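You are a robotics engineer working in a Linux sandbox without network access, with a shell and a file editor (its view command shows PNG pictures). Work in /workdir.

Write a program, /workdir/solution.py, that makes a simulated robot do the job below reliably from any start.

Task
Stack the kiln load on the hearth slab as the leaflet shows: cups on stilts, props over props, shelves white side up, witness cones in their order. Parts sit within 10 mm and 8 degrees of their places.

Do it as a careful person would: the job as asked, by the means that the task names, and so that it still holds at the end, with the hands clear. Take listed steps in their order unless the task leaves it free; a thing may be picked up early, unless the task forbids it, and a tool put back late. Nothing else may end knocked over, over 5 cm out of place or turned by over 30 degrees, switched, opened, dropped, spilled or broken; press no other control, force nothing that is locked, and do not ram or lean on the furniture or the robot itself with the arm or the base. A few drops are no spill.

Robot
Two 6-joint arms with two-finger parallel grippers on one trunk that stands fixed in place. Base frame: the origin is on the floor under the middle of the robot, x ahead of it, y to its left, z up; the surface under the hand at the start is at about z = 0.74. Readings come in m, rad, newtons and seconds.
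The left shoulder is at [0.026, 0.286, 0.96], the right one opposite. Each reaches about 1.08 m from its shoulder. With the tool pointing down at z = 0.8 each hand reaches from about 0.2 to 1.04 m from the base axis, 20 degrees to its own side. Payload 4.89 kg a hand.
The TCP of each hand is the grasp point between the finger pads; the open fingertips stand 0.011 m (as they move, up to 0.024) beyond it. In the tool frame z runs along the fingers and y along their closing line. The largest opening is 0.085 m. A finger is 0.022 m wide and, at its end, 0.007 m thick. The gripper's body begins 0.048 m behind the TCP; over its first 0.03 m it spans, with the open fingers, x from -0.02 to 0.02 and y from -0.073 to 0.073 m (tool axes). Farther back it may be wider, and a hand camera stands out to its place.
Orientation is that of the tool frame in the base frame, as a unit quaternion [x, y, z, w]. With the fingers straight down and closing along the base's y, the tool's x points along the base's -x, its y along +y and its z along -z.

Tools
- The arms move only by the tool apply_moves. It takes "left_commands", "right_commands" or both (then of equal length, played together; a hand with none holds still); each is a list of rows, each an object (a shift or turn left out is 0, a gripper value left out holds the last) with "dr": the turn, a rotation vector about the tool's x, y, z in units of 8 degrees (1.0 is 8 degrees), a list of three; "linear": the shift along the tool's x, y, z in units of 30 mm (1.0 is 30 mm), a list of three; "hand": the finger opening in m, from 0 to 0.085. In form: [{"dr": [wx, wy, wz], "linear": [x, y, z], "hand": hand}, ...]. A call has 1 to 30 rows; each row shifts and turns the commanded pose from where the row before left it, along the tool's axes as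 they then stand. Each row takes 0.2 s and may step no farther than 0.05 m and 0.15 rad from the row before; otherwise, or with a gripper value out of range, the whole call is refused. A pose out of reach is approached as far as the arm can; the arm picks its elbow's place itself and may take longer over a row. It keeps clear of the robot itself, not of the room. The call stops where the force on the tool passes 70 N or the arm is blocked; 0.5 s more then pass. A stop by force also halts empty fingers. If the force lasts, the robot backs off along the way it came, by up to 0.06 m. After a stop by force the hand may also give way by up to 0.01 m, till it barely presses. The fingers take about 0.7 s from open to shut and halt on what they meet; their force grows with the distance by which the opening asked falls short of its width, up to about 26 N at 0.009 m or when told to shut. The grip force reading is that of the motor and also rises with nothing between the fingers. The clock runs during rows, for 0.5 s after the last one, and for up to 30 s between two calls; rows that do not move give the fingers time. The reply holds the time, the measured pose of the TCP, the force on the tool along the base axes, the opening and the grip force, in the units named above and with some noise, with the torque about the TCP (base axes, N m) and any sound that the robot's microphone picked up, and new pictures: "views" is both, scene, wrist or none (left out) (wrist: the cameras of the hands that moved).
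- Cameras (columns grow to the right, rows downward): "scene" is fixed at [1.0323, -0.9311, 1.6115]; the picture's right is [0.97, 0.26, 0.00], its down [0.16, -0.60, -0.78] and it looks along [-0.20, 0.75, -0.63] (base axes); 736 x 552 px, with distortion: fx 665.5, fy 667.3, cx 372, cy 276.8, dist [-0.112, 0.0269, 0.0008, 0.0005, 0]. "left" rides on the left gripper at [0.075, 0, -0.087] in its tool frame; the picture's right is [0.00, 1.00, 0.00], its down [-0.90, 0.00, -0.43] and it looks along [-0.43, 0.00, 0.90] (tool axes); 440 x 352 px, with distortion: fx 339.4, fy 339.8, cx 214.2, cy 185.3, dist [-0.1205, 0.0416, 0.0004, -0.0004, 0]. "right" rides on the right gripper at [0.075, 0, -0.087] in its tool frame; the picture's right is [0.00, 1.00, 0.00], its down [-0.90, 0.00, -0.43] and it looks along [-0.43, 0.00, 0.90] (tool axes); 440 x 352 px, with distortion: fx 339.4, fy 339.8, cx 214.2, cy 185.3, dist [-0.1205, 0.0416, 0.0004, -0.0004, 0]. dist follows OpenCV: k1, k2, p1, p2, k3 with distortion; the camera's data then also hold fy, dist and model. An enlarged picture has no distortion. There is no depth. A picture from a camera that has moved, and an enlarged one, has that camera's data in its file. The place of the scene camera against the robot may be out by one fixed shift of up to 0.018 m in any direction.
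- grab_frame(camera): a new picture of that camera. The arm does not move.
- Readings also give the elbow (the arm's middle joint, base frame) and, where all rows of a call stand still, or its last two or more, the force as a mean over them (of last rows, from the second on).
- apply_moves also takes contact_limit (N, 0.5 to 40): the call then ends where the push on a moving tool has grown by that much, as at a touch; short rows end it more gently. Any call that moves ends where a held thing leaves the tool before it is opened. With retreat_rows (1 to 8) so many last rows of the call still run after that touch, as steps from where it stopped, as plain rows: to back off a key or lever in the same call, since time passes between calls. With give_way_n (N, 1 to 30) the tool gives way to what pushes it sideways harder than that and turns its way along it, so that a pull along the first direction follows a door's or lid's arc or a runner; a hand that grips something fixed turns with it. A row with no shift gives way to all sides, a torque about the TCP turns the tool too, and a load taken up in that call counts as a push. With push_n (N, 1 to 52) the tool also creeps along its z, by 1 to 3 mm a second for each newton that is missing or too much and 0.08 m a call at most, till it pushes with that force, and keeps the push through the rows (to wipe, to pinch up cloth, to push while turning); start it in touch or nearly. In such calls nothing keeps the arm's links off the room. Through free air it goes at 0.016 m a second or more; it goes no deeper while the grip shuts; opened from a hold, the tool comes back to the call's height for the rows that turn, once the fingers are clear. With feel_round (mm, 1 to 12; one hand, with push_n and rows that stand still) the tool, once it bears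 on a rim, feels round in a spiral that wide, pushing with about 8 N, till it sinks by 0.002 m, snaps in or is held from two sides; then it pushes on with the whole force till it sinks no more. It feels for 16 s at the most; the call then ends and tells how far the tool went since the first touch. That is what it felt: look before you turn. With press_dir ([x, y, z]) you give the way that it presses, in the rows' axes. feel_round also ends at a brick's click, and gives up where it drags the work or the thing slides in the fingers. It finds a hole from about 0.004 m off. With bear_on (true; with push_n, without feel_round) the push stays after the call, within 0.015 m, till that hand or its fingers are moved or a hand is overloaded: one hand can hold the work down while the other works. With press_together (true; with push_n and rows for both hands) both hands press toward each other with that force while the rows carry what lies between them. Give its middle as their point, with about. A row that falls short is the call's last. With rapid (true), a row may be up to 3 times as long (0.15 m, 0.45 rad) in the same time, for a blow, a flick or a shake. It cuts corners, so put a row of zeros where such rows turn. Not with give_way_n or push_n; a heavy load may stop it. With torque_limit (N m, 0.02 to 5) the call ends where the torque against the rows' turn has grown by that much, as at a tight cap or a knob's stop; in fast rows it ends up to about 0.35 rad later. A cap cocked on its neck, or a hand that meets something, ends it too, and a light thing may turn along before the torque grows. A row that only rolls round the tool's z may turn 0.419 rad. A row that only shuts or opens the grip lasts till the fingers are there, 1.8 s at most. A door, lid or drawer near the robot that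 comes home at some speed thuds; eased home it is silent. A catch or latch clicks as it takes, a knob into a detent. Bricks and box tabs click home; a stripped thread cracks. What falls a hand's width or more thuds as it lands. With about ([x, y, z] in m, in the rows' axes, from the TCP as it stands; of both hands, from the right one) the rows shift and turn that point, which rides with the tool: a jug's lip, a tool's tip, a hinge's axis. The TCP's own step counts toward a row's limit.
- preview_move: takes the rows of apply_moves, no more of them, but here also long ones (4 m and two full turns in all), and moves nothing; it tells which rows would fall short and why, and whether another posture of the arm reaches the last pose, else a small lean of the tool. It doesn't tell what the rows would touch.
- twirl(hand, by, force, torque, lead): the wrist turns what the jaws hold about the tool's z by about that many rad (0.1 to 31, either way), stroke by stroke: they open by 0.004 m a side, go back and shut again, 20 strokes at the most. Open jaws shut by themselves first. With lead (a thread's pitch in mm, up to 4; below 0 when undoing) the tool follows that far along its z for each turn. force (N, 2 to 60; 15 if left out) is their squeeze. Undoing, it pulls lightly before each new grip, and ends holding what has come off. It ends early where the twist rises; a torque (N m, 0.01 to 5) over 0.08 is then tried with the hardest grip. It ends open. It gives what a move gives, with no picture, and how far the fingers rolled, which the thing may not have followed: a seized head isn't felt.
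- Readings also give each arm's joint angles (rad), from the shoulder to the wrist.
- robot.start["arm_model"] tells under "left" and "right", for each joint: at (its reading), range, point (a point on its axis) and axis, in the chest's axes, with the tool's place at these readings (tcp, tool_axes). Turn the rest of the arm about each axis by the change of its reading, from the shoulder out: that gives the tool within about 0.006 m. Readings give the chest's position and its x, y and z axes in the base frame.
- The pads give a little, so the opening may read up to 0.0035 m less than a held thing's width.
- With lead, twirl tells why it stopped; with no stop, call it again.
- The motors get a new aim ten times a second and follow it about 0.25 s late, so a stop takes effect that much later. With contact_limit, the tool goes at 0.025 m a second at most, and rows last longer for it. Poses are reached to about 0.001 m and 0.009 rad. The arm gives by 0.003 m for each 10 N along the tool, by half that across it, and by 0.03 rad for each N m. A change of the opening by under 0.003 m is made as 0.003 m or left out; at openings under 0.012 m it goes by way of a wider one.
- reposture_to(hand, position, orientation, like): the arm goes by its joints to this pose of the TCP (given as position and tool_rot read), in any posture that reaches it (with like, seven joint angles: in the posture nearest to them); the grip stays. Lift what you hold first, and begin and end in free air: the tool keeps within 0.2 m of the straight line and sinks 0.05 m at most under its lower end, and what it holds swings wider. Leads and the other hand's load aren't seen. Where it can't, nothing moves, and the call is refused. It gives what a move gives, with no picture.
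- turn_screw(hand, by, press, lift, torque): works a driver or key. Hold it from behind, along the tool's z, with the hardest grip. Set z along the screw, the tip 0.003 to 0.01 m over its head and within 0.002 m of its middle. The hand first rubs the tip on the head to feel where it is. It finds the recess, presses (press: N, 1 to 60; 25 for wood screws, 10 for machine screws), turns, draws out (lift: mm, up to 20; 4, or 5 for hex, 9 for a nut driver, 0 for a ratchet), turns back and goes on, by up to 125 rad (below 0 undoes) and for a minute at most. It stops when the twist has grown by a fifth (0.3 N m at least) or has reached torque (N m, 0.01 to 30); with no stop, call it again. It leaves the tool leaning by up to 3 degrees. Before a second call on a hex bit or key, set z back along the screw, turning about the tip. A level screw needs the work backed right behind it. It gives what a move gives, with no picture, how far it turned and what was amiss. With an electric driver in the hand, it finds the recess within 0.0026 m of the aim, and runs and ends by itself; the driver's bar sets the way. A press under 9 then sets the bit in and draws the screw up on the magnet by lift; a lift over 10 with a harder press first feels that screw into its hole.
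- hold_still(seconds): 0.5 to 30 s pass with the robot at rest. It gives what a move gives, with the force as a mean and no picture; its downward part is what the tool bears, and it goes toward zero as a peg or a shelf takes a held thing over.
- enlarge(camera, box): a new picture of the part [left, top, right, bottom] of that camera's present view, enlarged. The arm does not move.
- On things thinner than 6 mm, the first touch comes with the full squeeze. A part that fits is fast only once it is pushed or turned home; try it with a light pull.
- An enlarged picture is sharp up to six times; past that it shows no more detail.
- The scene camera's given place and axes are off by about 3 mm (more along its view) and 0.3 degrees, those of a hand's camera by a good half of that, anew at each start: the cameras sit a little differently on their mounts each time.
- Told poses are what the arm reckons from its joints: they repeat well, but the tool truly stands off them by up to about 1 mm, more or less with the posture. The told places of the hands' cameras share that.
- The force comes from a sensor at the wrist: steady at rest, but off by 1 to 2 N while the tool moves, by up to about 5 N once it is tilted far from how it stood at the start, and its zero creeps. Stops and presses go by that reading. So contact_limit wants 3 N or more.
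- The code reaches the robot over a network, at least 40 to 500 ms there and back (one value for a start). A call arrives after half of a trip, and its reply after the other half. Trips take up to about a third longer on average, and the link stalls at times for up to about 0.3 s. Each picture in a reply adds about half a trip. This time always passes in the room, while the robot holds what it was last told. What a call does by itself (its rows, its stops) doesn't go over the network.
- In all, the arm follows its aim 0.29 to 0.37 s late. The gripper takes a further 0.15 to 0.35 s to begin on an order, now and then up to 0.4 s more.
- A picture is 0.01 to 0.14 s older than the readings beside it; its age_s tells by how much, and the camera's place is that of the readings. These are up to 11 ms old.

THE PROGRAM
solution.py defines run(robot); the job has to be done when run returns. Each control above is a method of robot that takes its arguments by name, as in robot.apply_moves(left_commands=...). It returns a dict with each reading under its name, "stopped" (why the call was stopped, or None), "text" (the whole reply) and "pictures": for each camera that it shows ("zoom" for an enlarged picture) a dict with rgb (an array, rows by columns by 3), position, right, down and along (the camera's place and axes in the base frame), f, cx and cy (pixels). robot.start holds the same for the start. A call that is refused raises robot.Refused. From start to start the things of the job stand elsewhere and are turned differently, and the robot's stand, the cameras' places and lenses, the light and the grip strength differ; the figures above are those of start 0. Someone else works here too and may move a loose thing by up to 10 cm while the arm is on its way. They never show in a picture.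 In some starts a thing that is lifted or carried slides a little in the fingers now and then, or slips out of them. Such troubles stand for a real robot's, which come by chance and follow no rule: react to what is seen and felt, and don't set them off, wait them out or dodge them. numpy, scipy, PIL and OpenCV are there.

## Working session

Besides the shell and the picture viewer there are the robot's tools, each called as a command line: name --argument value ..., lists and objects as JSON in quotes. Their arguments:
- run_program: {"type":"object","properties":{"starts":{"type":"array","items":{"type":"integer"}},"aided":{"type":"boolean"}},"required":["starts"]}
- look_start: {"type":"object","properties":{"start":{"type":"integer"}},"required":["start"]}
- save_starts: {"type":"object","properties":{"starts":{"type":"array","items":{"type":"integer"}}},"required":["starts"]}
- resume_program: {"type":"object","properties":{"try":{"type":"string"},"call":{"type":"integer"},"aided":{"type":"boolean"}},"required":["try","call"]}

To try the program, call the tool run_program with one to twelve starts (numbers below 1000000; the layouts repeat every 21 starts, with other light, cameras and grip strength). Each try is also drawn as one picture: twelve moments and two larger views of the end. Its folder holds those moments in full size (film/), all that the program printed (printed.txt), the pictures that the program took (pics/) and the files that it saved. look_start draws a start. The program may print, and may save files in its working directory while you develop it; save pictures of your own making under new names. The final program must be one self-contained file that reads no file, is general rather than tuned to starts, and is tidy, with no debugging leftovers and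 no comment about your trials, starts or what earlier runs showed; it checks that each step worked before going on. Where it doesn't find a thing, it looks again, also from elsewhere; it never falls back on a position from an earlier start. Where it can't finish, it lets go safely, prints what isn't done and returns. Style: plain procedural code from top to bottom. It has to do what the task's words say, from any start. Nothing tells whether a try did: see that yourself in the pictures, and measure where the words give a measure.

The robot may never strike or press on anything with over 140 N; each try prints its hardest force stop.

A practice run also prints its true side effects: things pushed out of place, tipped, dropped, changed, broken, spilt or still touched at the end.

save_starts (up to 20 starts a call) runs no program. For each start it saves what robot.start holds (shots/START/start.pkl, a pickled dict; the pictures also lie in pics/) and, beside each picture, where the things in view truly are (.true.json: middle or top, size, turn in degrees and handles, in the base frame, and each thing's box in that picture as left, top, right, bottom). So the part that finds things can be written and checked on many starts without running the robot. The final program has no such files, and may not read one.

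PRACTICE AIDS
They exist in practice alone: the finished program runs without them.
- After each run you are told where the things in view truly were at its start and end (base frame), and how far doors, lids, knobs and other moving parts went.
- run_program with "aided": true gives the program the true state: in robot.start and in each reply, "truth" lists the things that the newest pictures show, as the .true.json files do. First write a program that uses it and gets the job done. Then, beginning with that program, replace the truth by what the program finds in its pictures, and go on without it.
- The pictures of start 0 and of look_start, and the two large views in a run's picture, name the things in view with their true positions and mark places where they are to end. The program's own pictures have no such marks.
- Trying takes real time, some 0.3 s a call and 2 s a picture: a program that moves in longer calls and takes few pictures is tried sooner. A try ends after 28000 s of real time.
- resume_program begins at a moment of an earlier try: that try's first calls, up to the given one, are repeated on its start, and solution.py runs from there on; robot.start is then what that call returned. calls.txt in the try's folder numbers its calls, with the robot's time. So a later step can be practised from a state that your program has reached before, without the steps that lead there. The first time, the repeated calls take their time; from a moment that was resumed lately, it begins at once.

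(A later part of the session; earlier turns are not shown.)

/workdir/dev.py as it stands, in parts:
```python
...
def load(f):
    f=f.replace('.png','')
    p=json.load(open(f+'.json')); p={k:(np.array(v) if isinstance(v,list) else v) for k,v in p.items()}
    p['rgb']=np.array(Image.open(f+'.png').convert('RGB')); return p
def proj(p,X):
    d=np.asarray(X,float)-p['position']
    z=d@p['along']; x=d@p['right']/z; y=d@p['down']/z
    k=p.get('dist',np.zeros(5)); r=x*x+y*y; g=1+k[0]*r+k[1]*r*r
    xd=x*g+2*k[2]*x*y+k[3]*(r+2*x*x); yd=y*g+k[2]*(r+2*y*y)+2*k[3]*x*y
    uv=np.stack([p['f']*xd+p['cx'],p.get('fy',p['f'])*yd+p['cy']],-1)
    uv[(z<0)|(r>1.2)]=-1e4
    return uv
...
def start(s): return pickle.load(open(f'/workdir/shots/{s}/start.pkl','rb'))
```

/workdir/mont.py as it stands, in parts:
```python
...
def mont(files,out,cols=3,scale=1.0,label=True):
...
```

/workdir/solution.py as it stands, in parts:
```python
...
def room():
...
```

View /workdir/tmp/m.png

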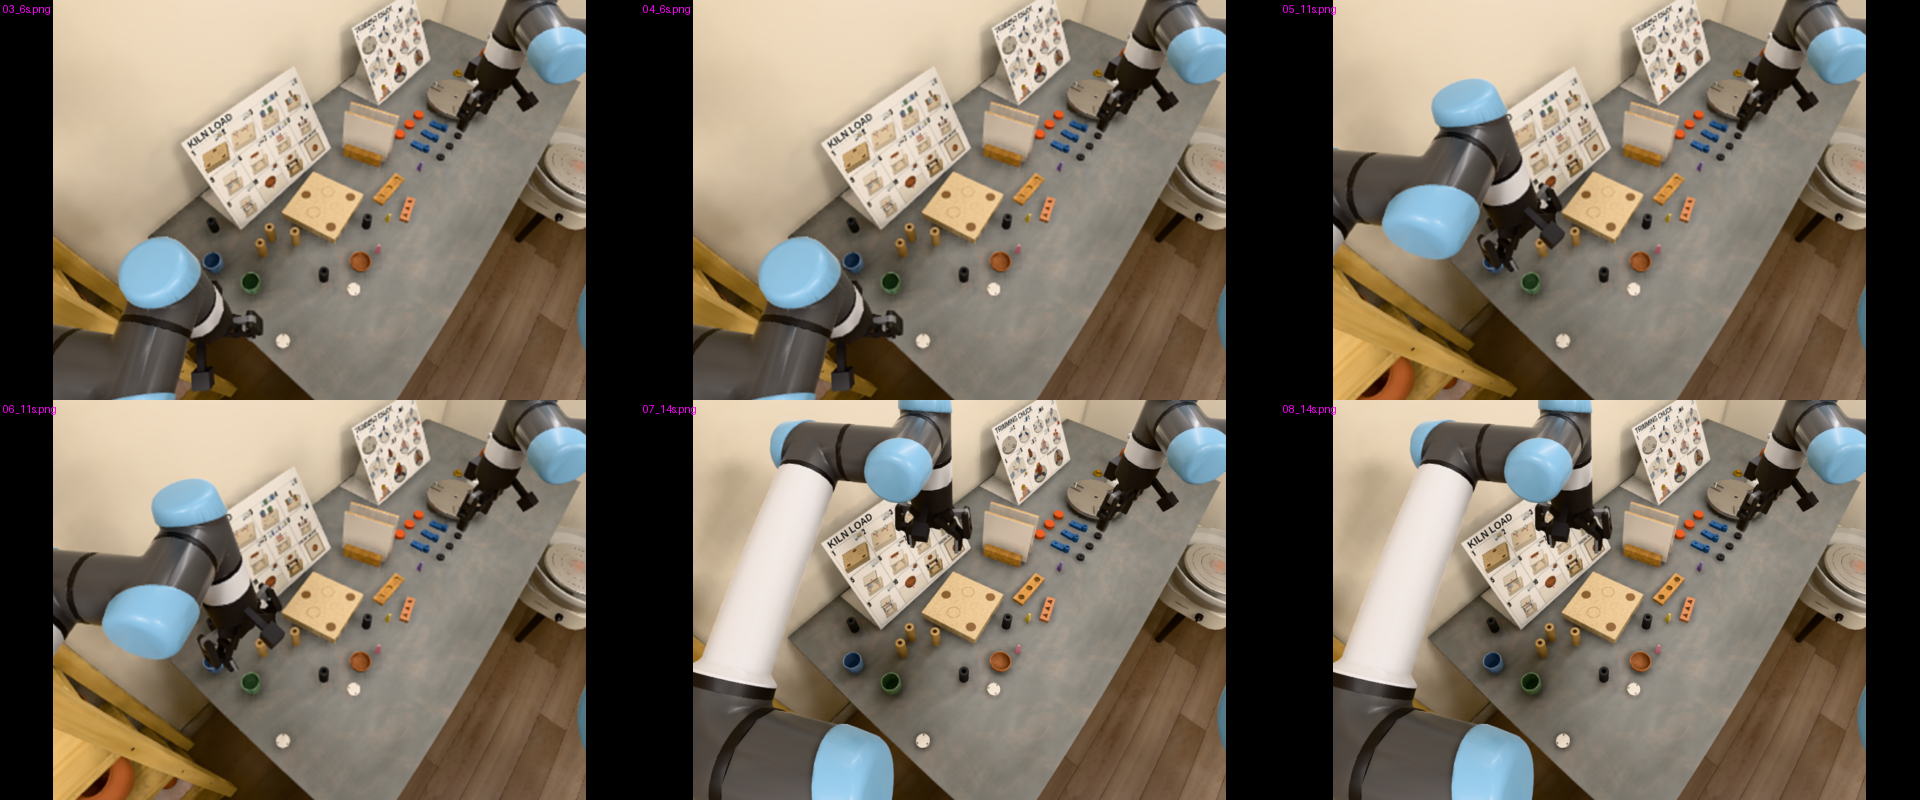

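```bash
cd /workdir; ls; cat src/a_arm.py; cat src/z_survey_test.py
```

```text
base0.py
dev.py
fake.py
kin.py
mont.py
pics
runs
shots
solution.py
src
start0
tmp
import cv2
import numpy as np
from scipy.spatial.transform import Rotation

UP = np.array([0.0, 0.0, 1.0])
TABLE = 0.74
HANDS = ('right', 'left')

# Everything that the program knows while it runs.
state = {}


# ---------------------------------------------------------------- geometry

def unit(v):
    v = np.asarray(v, float)
    return v / np.linalg.norm(v, axis=-1, keepdims=True)


def about(axis, angle):
    """Rotation matrices about the x, y or z axis (0, 1, 2)."""
    angle = np.asarray(angle, float)
    i, j = (axis + 1) % 3, (axis + 2) % 3
    R = np.zeros(angle.shape + (3, 3))
    R[..., axis, axis] = 1
    R[..., i, i] = R[..., j, j] = np.cos(angle)
    R[..., j, i], R[..., i, j] = np.sin(angle), -np.sin(angle)
    return R


def turn_vector(R):
    return Rotation.from_matrix(R).as_rotvec()


def turn_matrix(v):
    return Rotation.from_rotvec(v).as_matrix()


def heading(v):
    return np.arctan2(v[..., 1], v[..., 0])


def wrap(angle, period=2 * np.pi):
    return (angle + period / 2) % period - period / 2


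def pointing(yaw, tilt=0.0):
    """The tool with a level closing line, tilted from straight down toward the heading yaw."""
    return about(2, yaw) @ about(1, np.pi - np.asarray(tilt))


def carried(p, R, points):
    """Points of a frame (or of each of many frames) in the base frame."""
    return np.asarray(p)[..., None, :] + points @ np.swapaxes(R, -1, -2)


# ---------------------------------------------------------------- the arms

SHOULDER = np.array([0.06, -0.42, 0.96])
UPPER_ARM, FOREARM, SIDE_STEP, WRIST, HAND_LENGTH = 0.425, 0.392, 0.134, 0.100, 0.242
JOINT_RANGE = np.array([[-2.9, 2.9], [-1.6, 1.9], [0.2, 2.7], [-1.08, 4.68], [-2.88, 2.88], [-2.98, 2.98]])
CAMERA_PLACE = np.array([0.075, 0.0, -0.087])
CAMERA_LEAN = np.radians(25.4)
WIDEST = 0.085


def mirror(hand):
    return np.array([1.0, 1.0 if hand == 'right' else -1.0, 1.0])


def inverse(hand, p, R, flipped=False):
    """Joint angles for tool poses, and whether each is in reach. The left arm mirrors the right."""
    m = mirror(hand)
    x, z = R[..., 0] * m, R[..., 2] * m
    w = p * m - HAND_LENGTH * z - SHOULDER
    pan = heading(w) - np.arcsin(np.clip(SIDE_STEP / np.hypot(w[..., 0], w[..., 1]), -1, 1))
    x, z, w = (np.einsum('...ji,...j->...i', about(2, pan), v) for v in (x, z, w))
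    side = np.where(flipped, -1.0, 1.0)
    bend = side * np.arccos(np.clip(z[..., 1], -1, 1))
    pitch = np.arctan2(-side * z[..., 0], -side * z[..., 2])
    c, s = np.cos(pitch), np.sin(pitch)
    roll = np.arctan2(np.sin(bend) * x[..., 1] + np.cos(bend) * (s * x[..., 0] + c * x[..., 2]),
                      s * x[..., 2] - c * x[..., 0])
    out, up = w[..., 0] - WRIST * c, w[..., 2] + WRIST * s
    elbow = np.arccos(np.clip((out ** 2 + up ** 2 - UPPER_ARM ** 2 - FOREARM ** 2)
                              / (2 * UPPER_ARM * FOREARM), -1, 1))
    lift = np.arctan2(out, up) - np.arctan2(FOREARM * np.sin(elbow), UPPER_ARM + FOREARM * np.cos(elbow))
    wrist = wrap(lift + elbow - pitch - 1.8) + 1.8
    q = np.stack([pan, lift, elbow, wrist, bend, roll], -1)
    in_range = ((q >= JOINT_RANGE[:, 0]) & (q <= JOINT_RANGE[:, 1])).all(-1)
    return q, in_range & (np.abs(bend) > 0.2)


def forward(hand, q):
    """Tool position and axes for joint angles, and balls (centres, radii) that cover the arm."""
    q = np.asarray(q, float)
    pan = about(2, q[..., 0])
    upper = pan @ about(1, q[..., 1])
    fore = upper @ about(1, q[..., 2])
    wrist = fore @ about(1, -q[..., 3])
    R = wrist @ about(0, -q[..., 4]) @ about(1, q[..., 5]) @ np.array([[-1, 0, 0], [0, 0, 1], [0, 1, 0.0]])
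    side = pan[..., 1]
    elbow = SHOULDER + UPPER_ARM * upper[..., 2]
    first = elbow + FOREARM * fore[..., 2]
    second = first + SIDE_STEP * side
    third = second + WRIST * wrist[..., 0]
    balls = [(elbow + d * side, 0.07) for d in (0.0, 0.07, 0.15)]
    balls += [(elbow + 0.138 * side - d * upper[..., 2], 0.06) for d in (0.1, 0.2)]
    balls += [(elbow + 0.007 * side + d * fore[..., 2], 0.046) for d in np.arange(0.06, 0.37, 0.03)]
    balls += [(first + d * side, 0.052) for d in (-0.025, 0.02, 0.07)]
    balls += [(second + d * wrist[..., 0], 0.05) for d in (-0.025, 0.015, 0.055)]
    m = mirror(hand)
    return ((third + HAND_LENGTH * R[..., 2]) * m, R * m[:, None] * m,
            np.stack([b[0] for b in balls], -2) * m, np.array([b[1] for b in balls]))


def fingertip(width):
    """How far the fingertips stand beyond the TCP at this opening."""
    return np.sqrt(0.0575 ** 2 - (width / 2 - 0.0055) ** 2) - 0.033


def gripper_balls(width):
    """Balls (x, y, z, radius; tool frame) that cover the hand. The first 42 are the fingers' ends."""
    tip, half = fingertip(width), width / 2
    balls = []
    for s in (-1, 1):
        balls += [(x, s * (half + 0.0035), tip - d, 0.0035)
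                  for x in (-0.0078, 0, 0.0078) for d in (0.0032, 0.011, 0.019, 0.027, 0.034)]
        balls += [(x, s * (half + 0.008), tip - d, 0.006) for x in (-0.004, 0.004) for d in (0.012, 0.022, 0.033)]
    for s in (-1, 1):
        inner, root = np.array([half + 0.008, tip - 0.045]), np.array([0.013, -0.0775])
        outer, crank = np.array([half + 0.024, tip - 0.051]), np.array([0.055 + 0.19 * half, -0.064 - 0.5 * half])
        for share in (0, 0.3, 0.6):
            y, z = inner + share * (root - inner)
            balls += [(x, s * y, z, 0.009) for x in (-0.011, 0.011)]
        for share in (0, 0.33, 0.67, 1):
            y, z = outer + share * (crank - outer)
            balls += [(x, s * y, z, 0.01) for x in (-0.006, 0.006)]
        balls += [(0, s * 0.01, -0.068, 0.022), (0, s * 0.027, -0.088, 0.023)]
        balls += [(-0.044, s * 0.01, z, 0.018) for z in (-0.093, -0.115)]
    balls += [(0, 0, z, 0.044) for z in (-0.12, -0.145, -0.175)]
    balls += [(0, 0, z, 0.049) for z in (-0.205, -0.24, -0.272)]
    balls += [(0.08, 0, -0.102, 0.027), (0.05, 0, -0.118, 0.014)]
    return np.array(balls)


# ---------------------------------------------------------------- keeping clear

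def solid(centre, R, half, round_=False, margin=0.025):
    """A box, or a cylinder about its z, that the robot passes no nearer than the margin."""
    return {'centre': np.asarray(centre, float), 'R': R, 'half': np.asarray(half, float),
            'round': round_, 'margin': margin}


def distance(body, points):
    local = np.abs((points - body['centre']) @ body['R'])
    if body['round']:
        d = np.stack([np.hypot(local[..., 0], local[..., 1]), local[..., 2]], -1) - body['half'][1:]
    else:
        d = local - body['half']
    return np.sqrt((np.maximum(d, 0) ** 2).sum(-1)) + np.minimum(d.max(-1), 0)


def gaps(points, radii, bodies, enough=0.04):
    """For each set of balls, the smallest distance to each of the bodies (at most enough)."""
    least = np.full(points.shape[:-2] + (len(bodies),), enough)
    sets = points.reshape(-1, *points.shape[-2:])
    low, high = sets.min(0), sets.max(0)
    middle, spread = (low + high) / 2, np.linalg.norm(high - low, axis=-1) / 2 + radii
    for k, body in enumerate(bodies):
        near = distance(body, middle) - spread < enough
        if near.any():
            least[..., k] = np.minimum(enough, (distance(body, points[..., near, :]) - radii[near]).min(-1))
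    return least


def arm_balls(hand, q, tool):
    p, R, centres, radii = forward(hand, q)
    return np.concatenate([carried(p, R, tool[:, :3]), centres], -2), np.concatenate([tool[:, 3], radii])


def arm_gap(hand, q, tool, bodies):
    return gaps(*arm_balls(hand, q, tool), bodies).min(-1)


def other(hand):
    return HANDS[hand == HANDS[0]]


def other_arm(hand, q=None):
    """Coarse bodies for the arm that does not move."""
    ends = np.array([[0, y, z, 0.055] for y in (-0.035, 0.035) for z in (-0.02, -0.08)]
                    + [[0.05, 0, -0.1, 0.06]] + [[0, 0, z, 0.055] for z in (-0.15, -0.21, -0.27)])
    centres, radii = arm_balls(other(hand), joints(other(hand)) if q is None else q, ends)
    return [solid(c, np.eye(3), [r + 0.005] * 3, True) for c, r in zip(centres, radii)]


def between(a, b, step=0.012):
    """Joint angles on the way from a to b, about a step of the hand apart."""
    travel = np.abs(b - a) @ [0.9, 0.9, 0.6, 0.3, 0.25, 0.12]
    return np.linspace(a, b, int(travel / step) + 2)


def shifted(hand, q, shift):
    p, R = forward(hand, q)[:2]
    return inverse(hand, p + shift, R, q[4] < 0)


def find_way(hand, start, goal, tool, bodies):
    """Joint angles to pass through: straight if that is free, else over the top or round.

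    The way comes no nearer to a body than its margin, or than one of the way's ends already is.
    """
    ends = gaps(*arm_balls(hand, np.array([start, goal]), tool), bodies)
    if ends[1].min() <= 0:
        return None
    allowed = np.minimum([body['margin'] for body in bodies], ends.min(0) - 0.002)

    def free(a, b):
        return bool((gaps(*arm_balls(hand, between(a, b), tool), bodies) >= allowed).all())

    def detours(q):
        home = unit((SHOULDER * mirror(hand) - forward(hand, q)[0]) * [1, 1, 0])
        inward = mirror(hand) * [0, 1, 0]
        found = [(0.0, [])]
        for up, back, aside in ((0.03, 0, 0), (0.06, 0, 0), (0.1, 0, 0), (0.15, 0, 0), (0.22, 0, 0), (0.3, 0, 0),
                                (0.04, 0.05, 0), (0.1, 0.08, 0), (0, 0.1, 0), (0.03, 0.18, 0), (0.17, 0.15, 0),
                                (0.25, 0.25, 0), (0, 0, 0.06), (0.05, 0, 0.06), (0.12, 0, 0.08), (0.1, 0.1, 0.1)):
            via, ok = shifted(hand, q, up * UP + back * home + aside * inward)
            if ok and np.abs(via - q).max() < 1.5 and free(q, via):
                found.append((up + back + aside, [via]))
        return found

    if free(start, goal):
        return [start, goal]
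    outs, backs = detours(start), detours(goal)
    options = sorted(((a + b, [start] + out, back + [goal]) for a, out in outs for b, back in backs),
                     key=lambda option: option[0])
    for _, out, back in options[1:]:
        if free(out[-1], back[0]):
            return out + back
    chance = np.random.default_rng(0)
    for _ in range(300):
        _, out, back = options[chance.integers(len(options))]
        via = (out[-1] + back[0]) / 2 + chance.normal(0, 1, 6) * [0.2, 0.3, 0.3, 0.5, 0.3, 0.5]
        via = np.clip(via, JOINT_RANGE[:, 0], JOINT_RANGE[:, 1])
        if via[4] * goal[4] > 0.1 and free(out[-1], via) and free(via, back[0]):
            return out + [via] + back
    return None


# ---------------------------------------------------------------- moving

def noted(reply):
    state['reply'] = reply
    return reply


def reading(hand, name):
    return np.array(state['reply'][hand + '_' + name])


def pose(hand):
    return reading(hand, 'position'), Rotation.from_quat(reading(hand, 'tool_rot')).as_matrix()


def joints(hand):
    return np.delete(reading(hand, 'joint angles'), 2)


def opening(hand):
    return float(np.clip(reading(hand, 'opening'), 0, WIDEST))


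def rows_between(p, R, p1, R1, step=0.048, turn=0.145):
    w = turn_vector(R.T @ R1)
    n = int(max(np.linalg.norm(p1 - p) / step, np.linalg.norm(w) / turn)) + 1
    return [{'linear': list((R @ turn_matrix(w * i / n)).T @ (p1 - p) / n / 0.03),
             'dr': list(w / n / np.radians(8))} for i in range(n)]


def send(hand, rows, views=None, **options):
    """Plays the rows, in as many calls as it takes. A call that is stopped is the last."""
    for i in range(0, len(rows), 30):
        if views and i + 30 >= len(rows):
            options['views'] = views
        reply = noted(state['robot'].apply_moves(**{hand + '_commands': rows[i:i + 30]}, **options))
        if reply['stopped']:
            break
    return reply


def straight(hand, p, R=None, step=0.02, **options):
    now = pose(hand)
    return send(hand, rows_between(*now, p, now[1] if R is None else R, step), **options)


def follow(hand, way, pace=1.0, width=None, **options):
    """Moves through the joint angles of a way, easing into each corner."""
    rows, (p, R) = [], pose(hand)
    for a, b in zip(way[:-1], way[1:]):
        points, axes = forward(hand, np.linspace(a, b, 21))[:2]
        length = 20 * np.linalg.norm(np.diff(points, axis=0), axis=1).max()
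        turn = 20 * np.linalg.norm(turn_vector(np.swapaxes(axes[:-1], 1, 2) @ axes[1:]), axis=1).max()
        n = int(max(length / 0.044, turn / 0.135, np.abs(b - a).max() / 0.2) / pace) + 1
        shares = np.r_[0.35, np.arange(1, n), n - 0.35, n] / n if n > 1 else np.array([0.5, 1.0])
        for p1, R1 in zip(*forward(hand, a + shares[:, None] * (b - a))[:2]):
            rows += rows_between(p, R, p1, R1)
            p, R = p1, R1
    if width is not None:
        rows[0]['hand'] = width
    return send(hand, rows, **options)

def room():
    B = about(2, -np.pi / 4)
    return [solid(B @ [0.9, 0.53, TABLE - 0.1], B, [0.78, 0.41, 0.1]),
            solid(B @ [0.5, 1.06, 1.2], B, [1.5, 0.1, 1.2]),
            solid(B @ [-0.51, 0.8, 1.0], B, [0.5, 0.2, 1.0], margin=.012),
            solid([-0.05, 0, 0.8], np.eye(3), [0.17, 0.14, 0.7]),
            solid(B @ [0.62, 0.8, 0.88], B, [0.27, 0.1, 0.16]),
            solid(B @ [0.82, 0.63, 0.82], B, [0.12, 0.14, 0.1]),
            solid(B @ [0.55, 0.55, 0.76], B, [0.45, 0.35, 0.06])]


def aim(eye, target, yaw=None):
    d = unit(np.array(target) - eye)
    R = pointing(heading(d), np.arccos(-d[2]) - CAMERA_LEAN)
    return np.array(eye) - R @ CAMERA_PLACE, R


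def go(hand, p, R, **kw):
    q, ok = inverse(hand, p, R)
    way = find_way(hand, joints(hand), q, gripper_balls(WIDEST), room() + other_arm(hand)) if ok else None
    if way is None:
        print('no way', hand, p, ok)
        return
    r = follow(hand, way, **kw)
    if r['stopped']:
        print(r['stopped'])


def run(robot):
    state['robot'] = robot
    noted(robot.start)
    go('right', *aim([0.5, -0.2, 1.2], [0.62, -0.12, TABLE]), views='wrist')
    go('right', *aim([0.75, -0.38, 1.2], [0.94, -0.24, TABLE]), views='wrist')
    go('left', *aim([0.48, 0.1, 1.2], [0.56, 0.17, TABLE]), views='wrist')
    go('left', *aim([0.62, 0.12, 1.15], [0.74, 0.34, TABLE]), views='wrist')
    go('left', *aim([0.7, 0.08, 1.2], [0.88, 0.03, TABLE]), views='both')
```

```bash
cd /workdir; cat dev.py; cat mont.py; cat fake.py; ls runs; ls runs/010_start18 runs/010_start18/pics; cat runs/010_start18/printed.txt; cat runs/010_start18/calls.txt
```

```text
import numpy as np, cv2, json, pickle, glob, os
from PIL import Image
from mont import mont
np.set_printoptions(precision=4,suppress=True,linewidth=200)
def load(f):
    f=f.replace('.png','')
    p=json.load(open(f+'.json')); p={k:(np.array(v) if isinstance(v,list) else v) for k,v in p.items()}
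    p['rgb']=np.array(Image.open(f+'.png').convert('RGB')); return p
def proj(p,X):
    d=np.asarray(X,float)-p['position']
    z=d@p['along']; x=d@p['right']/z; y=d@p['down']/z
    k=p.get('dist',np.zeros(5)); r=x*x+y*y; g=1+k[0]*r+k[1]*r*r
    xd=x*g+2*k[2]*x*y+k[3]*(r+2*x*x); yd=y*g+k[2]*(r+2*y*y)+2*k[3]*x*y
    uv=np.stack([p['f']*xd+p['cx'],p.get('fy',p['f'])*yd+p['cy']],-1)
    uv[(z<0)|(r>1.2)]=-1e4
    return uv
def ray(p,u,v):
    K=np.array([[p['f'],0,p['cx']],[0,p.get('fy',p['f']),p['cy']],[0,0,1]])
    x,y=cv2.undistortPoints(np.array([[[u,v]]],float),K,p.get('dist',np.zeros(5)))[0,0]
    return x*p['right']+y*p['down']+p['along']
def bp(p,u,v,z):
    r=ray(p,u,v); return p['position']+r*(z-p['position'][2])/r[2]
def tri(obs):
    A=np.zeros((3,3));b=np.zeros(3)
    for p,u,v in obs:
        r=ray(p,u,v); r/=np.linalg.norm(r); M=np.eye(3)-np.outer(r,r); A+=M; b+=M@p['position']
    return np.linalg.solve(A,b)
def top(p,z=.74,x=(1.3,.1),y=(.65,-.55),res=.003,grid=True):
    X,Y=np.meshgrid(np.arange(x[0],x[1],-res),np.arange(y[0],y[1],-res),indexing='ij')
    uv=proj(p,np.stack([X,Y,X*0+z],-1)).astype(np.float32)
    im=cv2.remap(p['rgb'],uv[...,0],uv[...,1],cv2.INTER_LINEAR)
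    if grid:
        for g in np.arange(-1,1.5,.2):
            i=int(round((x[0]-g)/res)); j=int(round((y[0]-g)/res))
            if 0<=i<im.shape[0]: im[i,::3]=(0,255,255)
            if 0<=j<im.shape[1]: im[::3,j]=(0,255,255)
    return im
def truth(s):
    T={}
    for c in ['scene','left','right']:
        for t in json.load(open(f'/workdir/shots/{s%21}/pics/000_{c}.true.json'))['things']:
            T[(t['name'],tuple(t['centre']))]=t
    return list(T.values())
def start(s): return pickle.load(open(f'/workdir/shots/{s}/start.pkl','rb'))
import sys, numpy as np
from PIL import Image, ImageDraw
def mont(files,out,cols=3,scale=1.0,label=True):
    ims=[Image.open(f).convert('RGB') if isinstance(f,str) else Image.fromarray(f) for f in files]
    ims=[i.resize((int(i.width*scale),int(i.height*scale)),Image.BICUBIC) for i in ims]
    w=max(i.width for i in ims);h=max(i.height for i in ims)
    M=Image.new('RGB',(w*cols,h*((len(ims)+cols-1)//cols)))
    for k,i in enumerate(ims):
        if label and isinstance(files[k],str): ImageDraw.Draw(i).text((3,3),files[k].split('/')[-1],fill=(255,0,255))
        M.paste(i,((k%cols)*w,(k//cols)*h))
    M.save(out)
if __name__=='__main__':
    mont(sys.argv[4:],sys.argv[1],int(sys.argv[2]),float(sys.argv[3]))
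import solution as S, pickle, time, numpy as np
np.set_printoptions(precision=3,suppress=True,linewidth=200)
from scipy.spatial.transform import Rotation
class Fake:
    def __init__(s,d): s.start=d; s.r=dict(d)
    def apply_moves(s,views=None,**k):
        for h in S.HANDS:
            if h+'_commands' in k:
                p=np.array(s.r[h+'_position']);R=Rotation.from_quat(s.r[h+'_tool_rot']).as_matrix()
                for row in k[h+'_commands']:
                    p=p+R@np.array(row['linear'])*.03; R=R@S.turn_matrix(np.array(row['dr'])*np.radians(8))
                q,ok=S.inverse(h,p,R); s.r=dict(s.r)
                s.r[h+'_position']=p; s.r[h+'_tool_rot']=Rotation.from_matrix(R).as_quat(); s.r[h+'_joint angles']=np.insert(q,2,0)
                print(h,len(k[h+'_commands']),p,q,S.arm_gap(h,q,S.gripper_balls(.085),S.room()))
        return s.r
for s in (0,42,18,11,5):
    t=time.time(); d=pickle.load(open(f'shots/{s}/start.pkl','rb')); S.noted(d); print('start gap',S.arm_gap('left',S.joints('left'),S.gripper_balls(.085),S.room()),S.joints('left'))
    S.run(Fake(d)); print(time.time()-t)
003_start0
004_start0
005_start0
006_start0
008_start0
009_start0
009_start1
009_start10
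009_start2
009_start3
009_start4
009_start5
009_start6
009_start7
009_start8
009_start9
010_start11
010_start12
010_start13
010_start14
010_start15
010_start16
010_start17
010_start18
010_start19
010_start20
runs/010_start18:
calls.txt
film
film.png
pics
printed.txt
solution.py

runs/010_start18/pics:
000_left.json
000_left.png
000_right.json
000_right.png
000_scene.json
000_scene.png
001_right.json
001_right.png
002_right.json
002_right.png
004_left.json
004_left.png
005_left.json
005_left.png
007_left.json
007_left.png
007_scene.json
007_scene.png
stopped in row 4 (left hand): the arm was blocked (forearm on something outside); the commanded pose is now the measured one
1 2.3 s apply_moves
2 5.5 s apply_moves
3 9.2 s apply_moves
4 11.0 s apply_moves
5 14.2 s apply_moves
```

```bash
cd /workdir; python3 -c "
from dev import *
for s in list(range(21))+[21,27,42,2100,210000,999999]:
    d=start(s); p=d['pictures']['scene']
    print(s, np.array(p['position']), np.array(p['along']), round(p['f']), 'L',np.array(d['left_position']),'R',np.array(d['right_position']), np.array(d['chest position']))
"; ls runs/010_start18/film
```

```text
0 [ 1.0323 -0.9311  1.6115] [-0.199   0.7546 -0.6253] 666 L [0.4361 0.1854 1.0417] R [ 0.5852 -0.2135  1.0397] [ 0.     -0.      0.9601]
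1 [ 0.9917 -0.8629  1.7623] [-0.235   0.6672 -0.7068] 666 L [0.5247 0.197  1.0079] R [ 0.5201 -0.2087  1.0698] [-0.0001 -0.      0.96  ]
2 [ 0.958  -0.6127  1.5397] [-0.2197  0.6254 -0.7487] 552 L [0.4281 0.2037 1.0268] R [ 0.5044 -0.2447  1.0826] [-0.     -0.0001  0.9601]
3 [ 0.7253 -0.6917  1.5177] [-0.0117  0.6803 -0.7328] 544 L [0.4386 0.1803 1.0782] R [ 0.5105 -0.2318  1.0878] [-0.0002 -0.0001  0.96  ]
4 [ 0.869  -0.7704  1.9052] [-0.0724  0.5843 -0.8083] 666 L [0.4381 0.1817 1.0182] R [ 0.5062 -0.24    1.0548] [-0.0001 -0.      0.9601]
5 [0.1728 0.1403 1.6332] [ 0.6086 -0.1762 -0.7737] 549 L [0.6831 0.2081 1.0213] R [ 0.5296 -0.1822  1.0284] [-0.0002  0.0002  0.9601]
6 [ 1.146  -0.6688  1.4216] [-0.4731  0.6355 -0.6102] 530 L [0.4294 0.2021 1.0843] R [ 0.5984 -0.3427  1.011 ] [-0.     -0.0001  0.9601]
7 [ 1.0053 -0.5735  1.5798] [-0.2903  0.5511 -0.7823] 566 L [0.5822 0.1983 1.0077] R [ 0.5449 -0.2883  1.0621] [-0.0001  0.      0.9602]
8 [ 0.7622 -0.8614  1.7881] [ 0.0118  0.6767 -0.7361] 666 L [0.6392 0.2101 1.0176] R [ 0.5532 -0.2307  1.0917] [ 0.0001 -0.      0.9599]
9 [-0.2741  0.036   2.2652] [ 0.5834 -0.036  -0.8114] 666 L [0.6142 0.1624 1.0416] R [ 0.6983 -0.3926  0.9973] [-0.      0.      0.9601]
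10 [ 1.03   -0.9053  1.6599] [-0.2805  0.6753 -0.6821] 666 L [0.4178 0.2248 1.0794] R [ 0.6801 -0.297   1.0587] [-0.0001 -0.      0.9601]
11 [ 0.9169 -0.646   1.5393] [-0.2013  0.6527 -0.7304] 563 L [0.5196 0.2102 1.058 ] R [ 0.5943 -0.3145  1.0914] [0.0001 0.0001 0.96  ]
12 [ 0.9534 -0.7727  1.36  ] [-0.2533  0.7874 -0.562 ] 553 L [0.427  0.2062 1.0316] R [ 0.6786 -0.2342  1.0462] [0.     0.     0.9599]
13 [ 0.9265 -0.7879  1.3926] [-0.1995  0.8005 -0.5651] 577 L [0.4234 0.214  1.0144] R [ 0.6757 -0.3277  1.0067] [ 0.0001 -0.0001  0.9599]
14 [ 1.0275 -0.7139  1.3353] [-0.3215  0.7863 -0.5276] 614 L [0.4346 0.1883 1.0436] R [ 0.6532 -0.2578  1.0262] [0.   0.   0.96]
15 [ 0.8964 -0.5428  1.6264] [-0.1809  0.5277 -0.8299] 535 L [0.6425 0.2335 1.0495] R [ 0.5386 -0.1548  1.0117] [0.     0.     0.9599]
16 [ 1.0358 -0.8805  1.8261] [-0.2048  0.6523 -0.7297] 666 L [0.5325 0.1751 0.9938] R [ 0.6756 -0.3328  1.0561] [-0.      0.      0.9601]
17 [ 0.8458 -0.7517  1.3746] [-0.119   0.7805 -0.6137] 590 L [0.4345 0.1903 1.0887] R [ 0.625  -0.3081  1.0268] [-0.0001  0.0001  0.9599]
18 [0.2623 0.0556 1.6234] [ 0.5707 -0.0541 -0.8194] 474 L [0.4258 0.208  1.0088] R [ 0.6585 -0.2819  0.9864] [-0.      0.0001  0.9598]
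19 [ 0.7611 -0.7097  1.3497] [ 0.0302  0.8038 -0.5941] 594 L [0.4337 0.1926 1.0723] R [ 0.5288 -0.1864  1.0715] [ 0.     -0.0001  0.9601]
20 [ 0.9567 -0.5733  1.5543] [-0.2766  0.6069 -0.7451] 569 L [0.4294 0.2015 1.0218] R [ 0.6612 -0.2544  1.0893] [ 0.     -0.0001  0.9602]
21 [ 0.8281 -0.5473  1.5633] [-0.0769  0.6008 -0.7957] 489 L [0.4313 0.1976 1.0907] R [ 0.5239 -0.1993  1.0892] [0.   0.   0.96]
27 [ 0.8903 -0.7926  1.4877] [-0.1985  0.7376 -0.6454] 573 L [0.6712 0.2132 1.0338] R [ 0.6531 -0.2727  1.0469] [ 0.     -0.0002  0.9601]
42 [ 1.0301 -0.7737  1.7927] [-0.2028  0.6205 -0.7576] 651 L [0.4017 0.2517 1.0358] R [ 0.5998 -0.2431  1.0358] [0.0001 0.     0.96  ]
2100 [ 0.9939 -0.646   1.4029] [-0.2454  0.713  -0.6569] 508 L [0.4227 0.2149 1.0323] R [ 0.617  -0.2739  1.0237] [ 0.     -0.0002  0.96  ]
210000 [ 0.8554 -0.7056  1.3713] [-0.0407  0.789  -0.6131] 544 L [0.4015 0.2526 1.0669] R [ 0.6823 -0.3017  1.0354] [-0.0001 -0.      0.9598]
999999 [ 0.8207 -0.9909  1.5864] [-0.0269  0.8011 -0.5979] 666 L [0.4149 0.2293 0.9974] R [ 0.5288 -0.1857  1.012 ] [-0.0002 -0.0001  0.96  ]
00_0s.png
01_0s.png
02_6s.png
03_6s.png
04_6s.png
05_11s.png
06_11s.png
07_14s.png
08_14s.png
09_14s.png
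10_15s.png
11_15s.png
```

View /workdir/runs/010_start18/film.png

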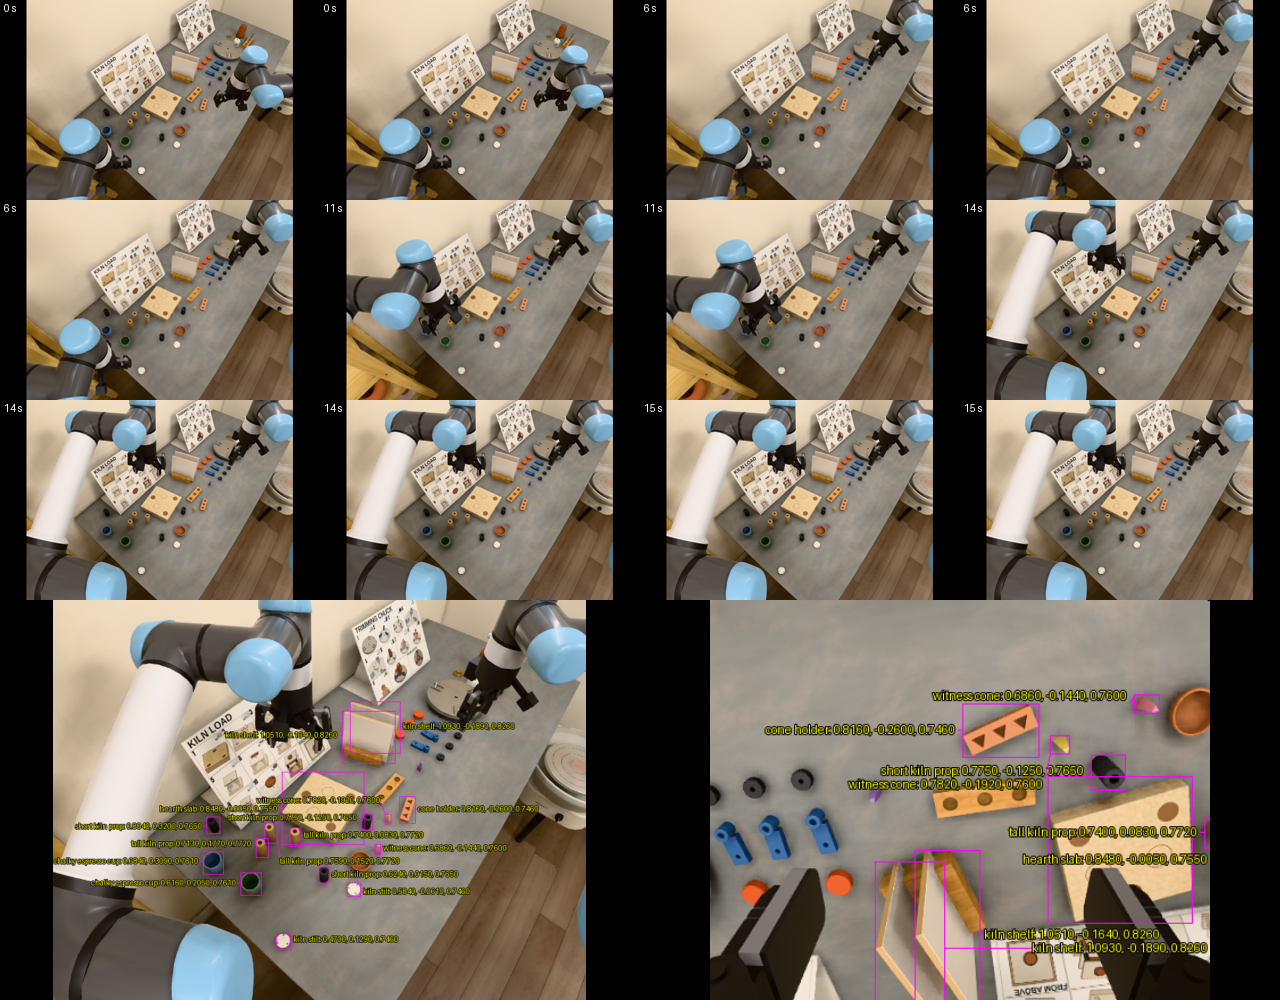

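```bash
cd /workdir; cat > tmp/ov.py <<'E'
import sys; sys.path.insert(0,'/workdir')
from dev import *
import solution as S
def box(im,p,b,col):
    c=np.array([[x,y,z] for x in(-1,1) for y in(-1,1) for z in(-1,1)])*b['half']@b['R'].T+b['centre']
    for i in range(8):
        for k in (1,2,4):
            if not i&k:
                P=np.linspace(c[i],c[i|k],200); uv=proj(p,P)
                for u,v in uv:
                    if 0<=u<im.shape[1] and 0<=v<im.shape[0]: im[int(v),int(u)]=col
out=[]
for f in ['runs/010_start18/pics/000_scene','runs/010_start18/film/05_11s','runs/009_start9/pics/000_scene','runs/009_start5/pics/007_scene']:
    if 'film' in f:
        p=load('runs/010_start18/pics/000_scene'); p['rgb']=np.array(Image.open(f+'.png').convert('RGB').resize((736,552)))
    else: p=load(f)
    im=p['rgb'].copy()
    for b in S.room()[:3]: box(im,p,b,(255,0,255))
    out.append(im)
mont(out,'tmp/a.png',2,1.0)
E
python3 tmp/ov.py
```

```text
Traceback (most recent call last):
  File "/workdir/tmp/ov.py", line 16, in <module>
    else: p=load(f)
            ~~~~^^^
  File "/workdir/dev.py", line 7, in load
    p=json.load(open(f+'.json')); p={k:(np.array(v) if isinstance(v,list) else v) for k,v in p.items()}
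                ~~~~^^^^^^^^^^^
FileNotFoundError: [Errno 2] No such file or directory: 'runs/009_start5/pics/007_scene.json'
```

View /workdir/tmp/a.png

```text
The path /workdir/tmp/a.png does not exist. Please provide a valid path.
```

```bash
cd /workdir; ls runs/009_start5/pics; sed -i "s#009_start5/pics/007_scene#009_start5/pics/006_scene#" tmp/ov.py; python3 tmp/ov.py
```

```text
000_left.json
000_left.png
000_right.json
000_right.png
000_scene.json
000_scene.png
001_right.json
001_right.png
002_right.json
002_right.png
003_left.json
003_left.png
005_left.json
005_left.png
006_left.json
006_left.png
006_scene.json
006_scene.png
```

View /workdir/tmp/a.png

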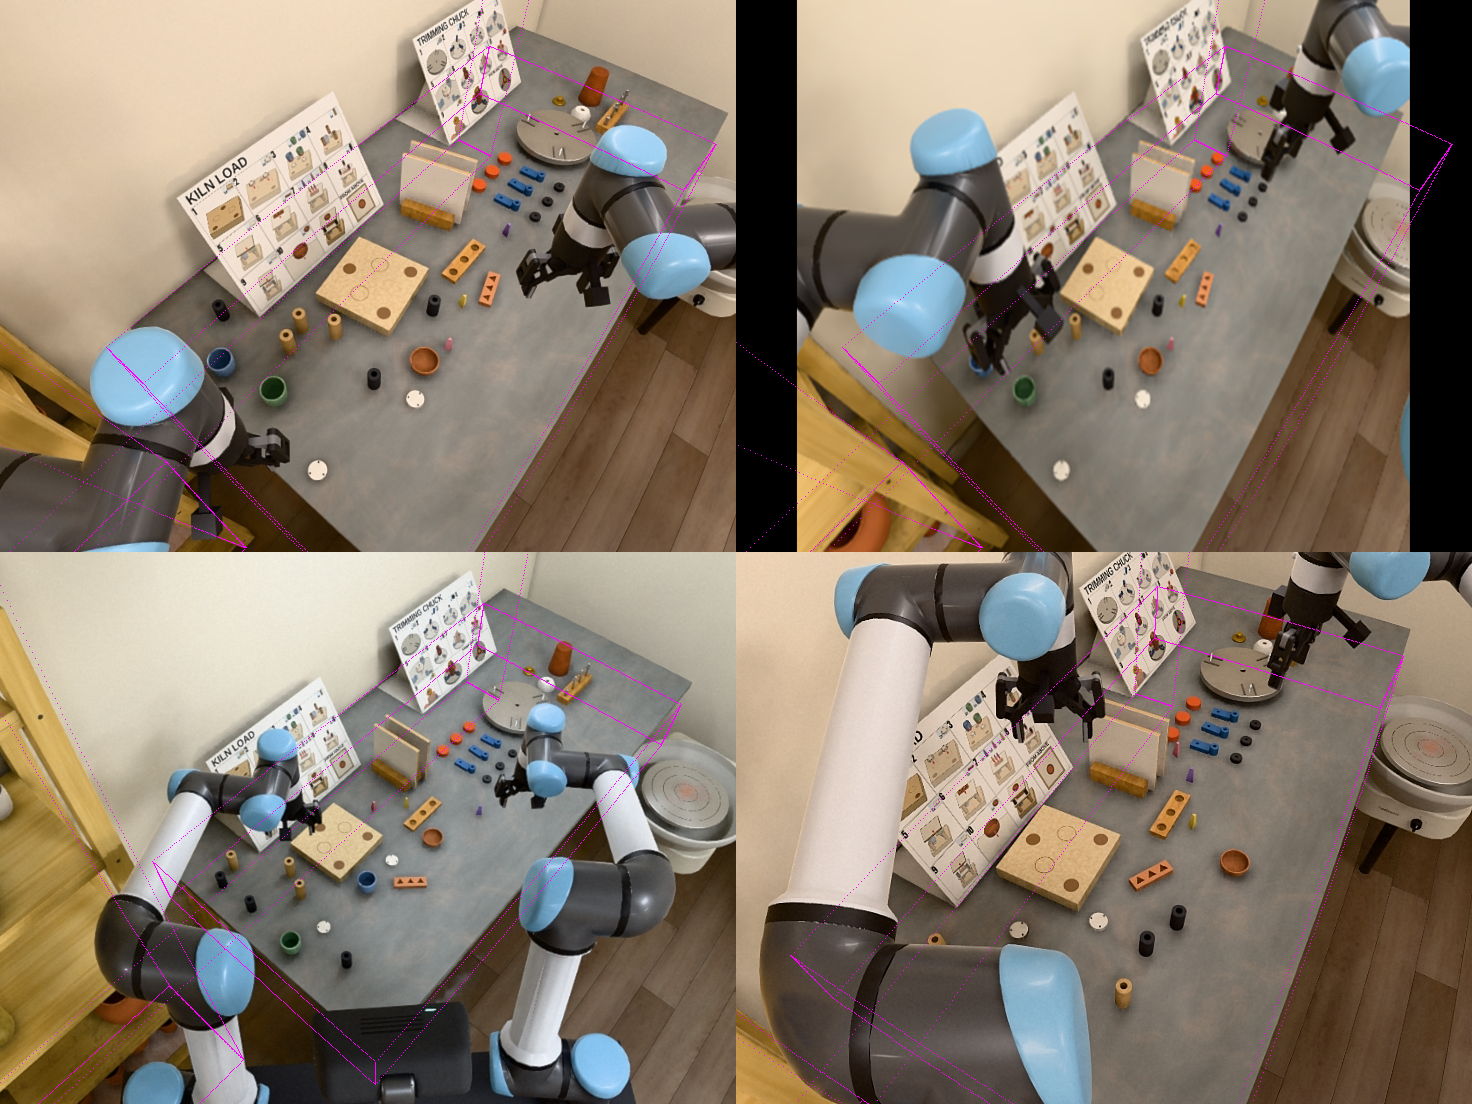

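```bash
cd /workdir; cat > tmp/ov.py <<'E'
import sys; sys.path.insert(0,'/workdir')
from dev import *
out=[]
def line(im,p,A,B,col):
    for u,v in proj(p,np.linspace(A,B,3000)):
        if 0<=u<im.shape[1] and 0<=v<im.shape[0]: im[int(v),int(u)]=col
for f in ['runs/010_start18/pics/007_scene','runs/009_start9/pics/000_scene','runs/009_start4/pics/000_scene','runs/010_start15/pics/000_scene','runs/009_start2/pics/000_scene','runs/010_start20/pics/000_scene']:
    p=load(f)
    if '18' in f:
        a=Image.open('runs/010_start18/film/05_11s.png').convert('RGB'); print(a.size)
        a=np.array(a); cols=np.where(a.max((0,2))>5)[0]; a=a[:,cols[0]:cols[-1]+1]
        p['rgb']=cv2.resize(a,(736,552))
    im=p['rgb'].copy()
    line(im,p,[0.415,0.433,0],[0.415,0.433,2],(255,0,255))
    for z in (0,.5,1,1.2,1.4): line(im,p,[0.415,0.433,z],[0.415-.1,0.433+.1,z],(0,255,255)); line(im,p,[0.415,0.433,z],[0.415+.1,0.433+.1,z],(0,255,0))
    out.append(im)
mont(out,'tmp/a.png',3,0.85)
E
python3 tmp/ov.py
```

```text
(640, 400)
```

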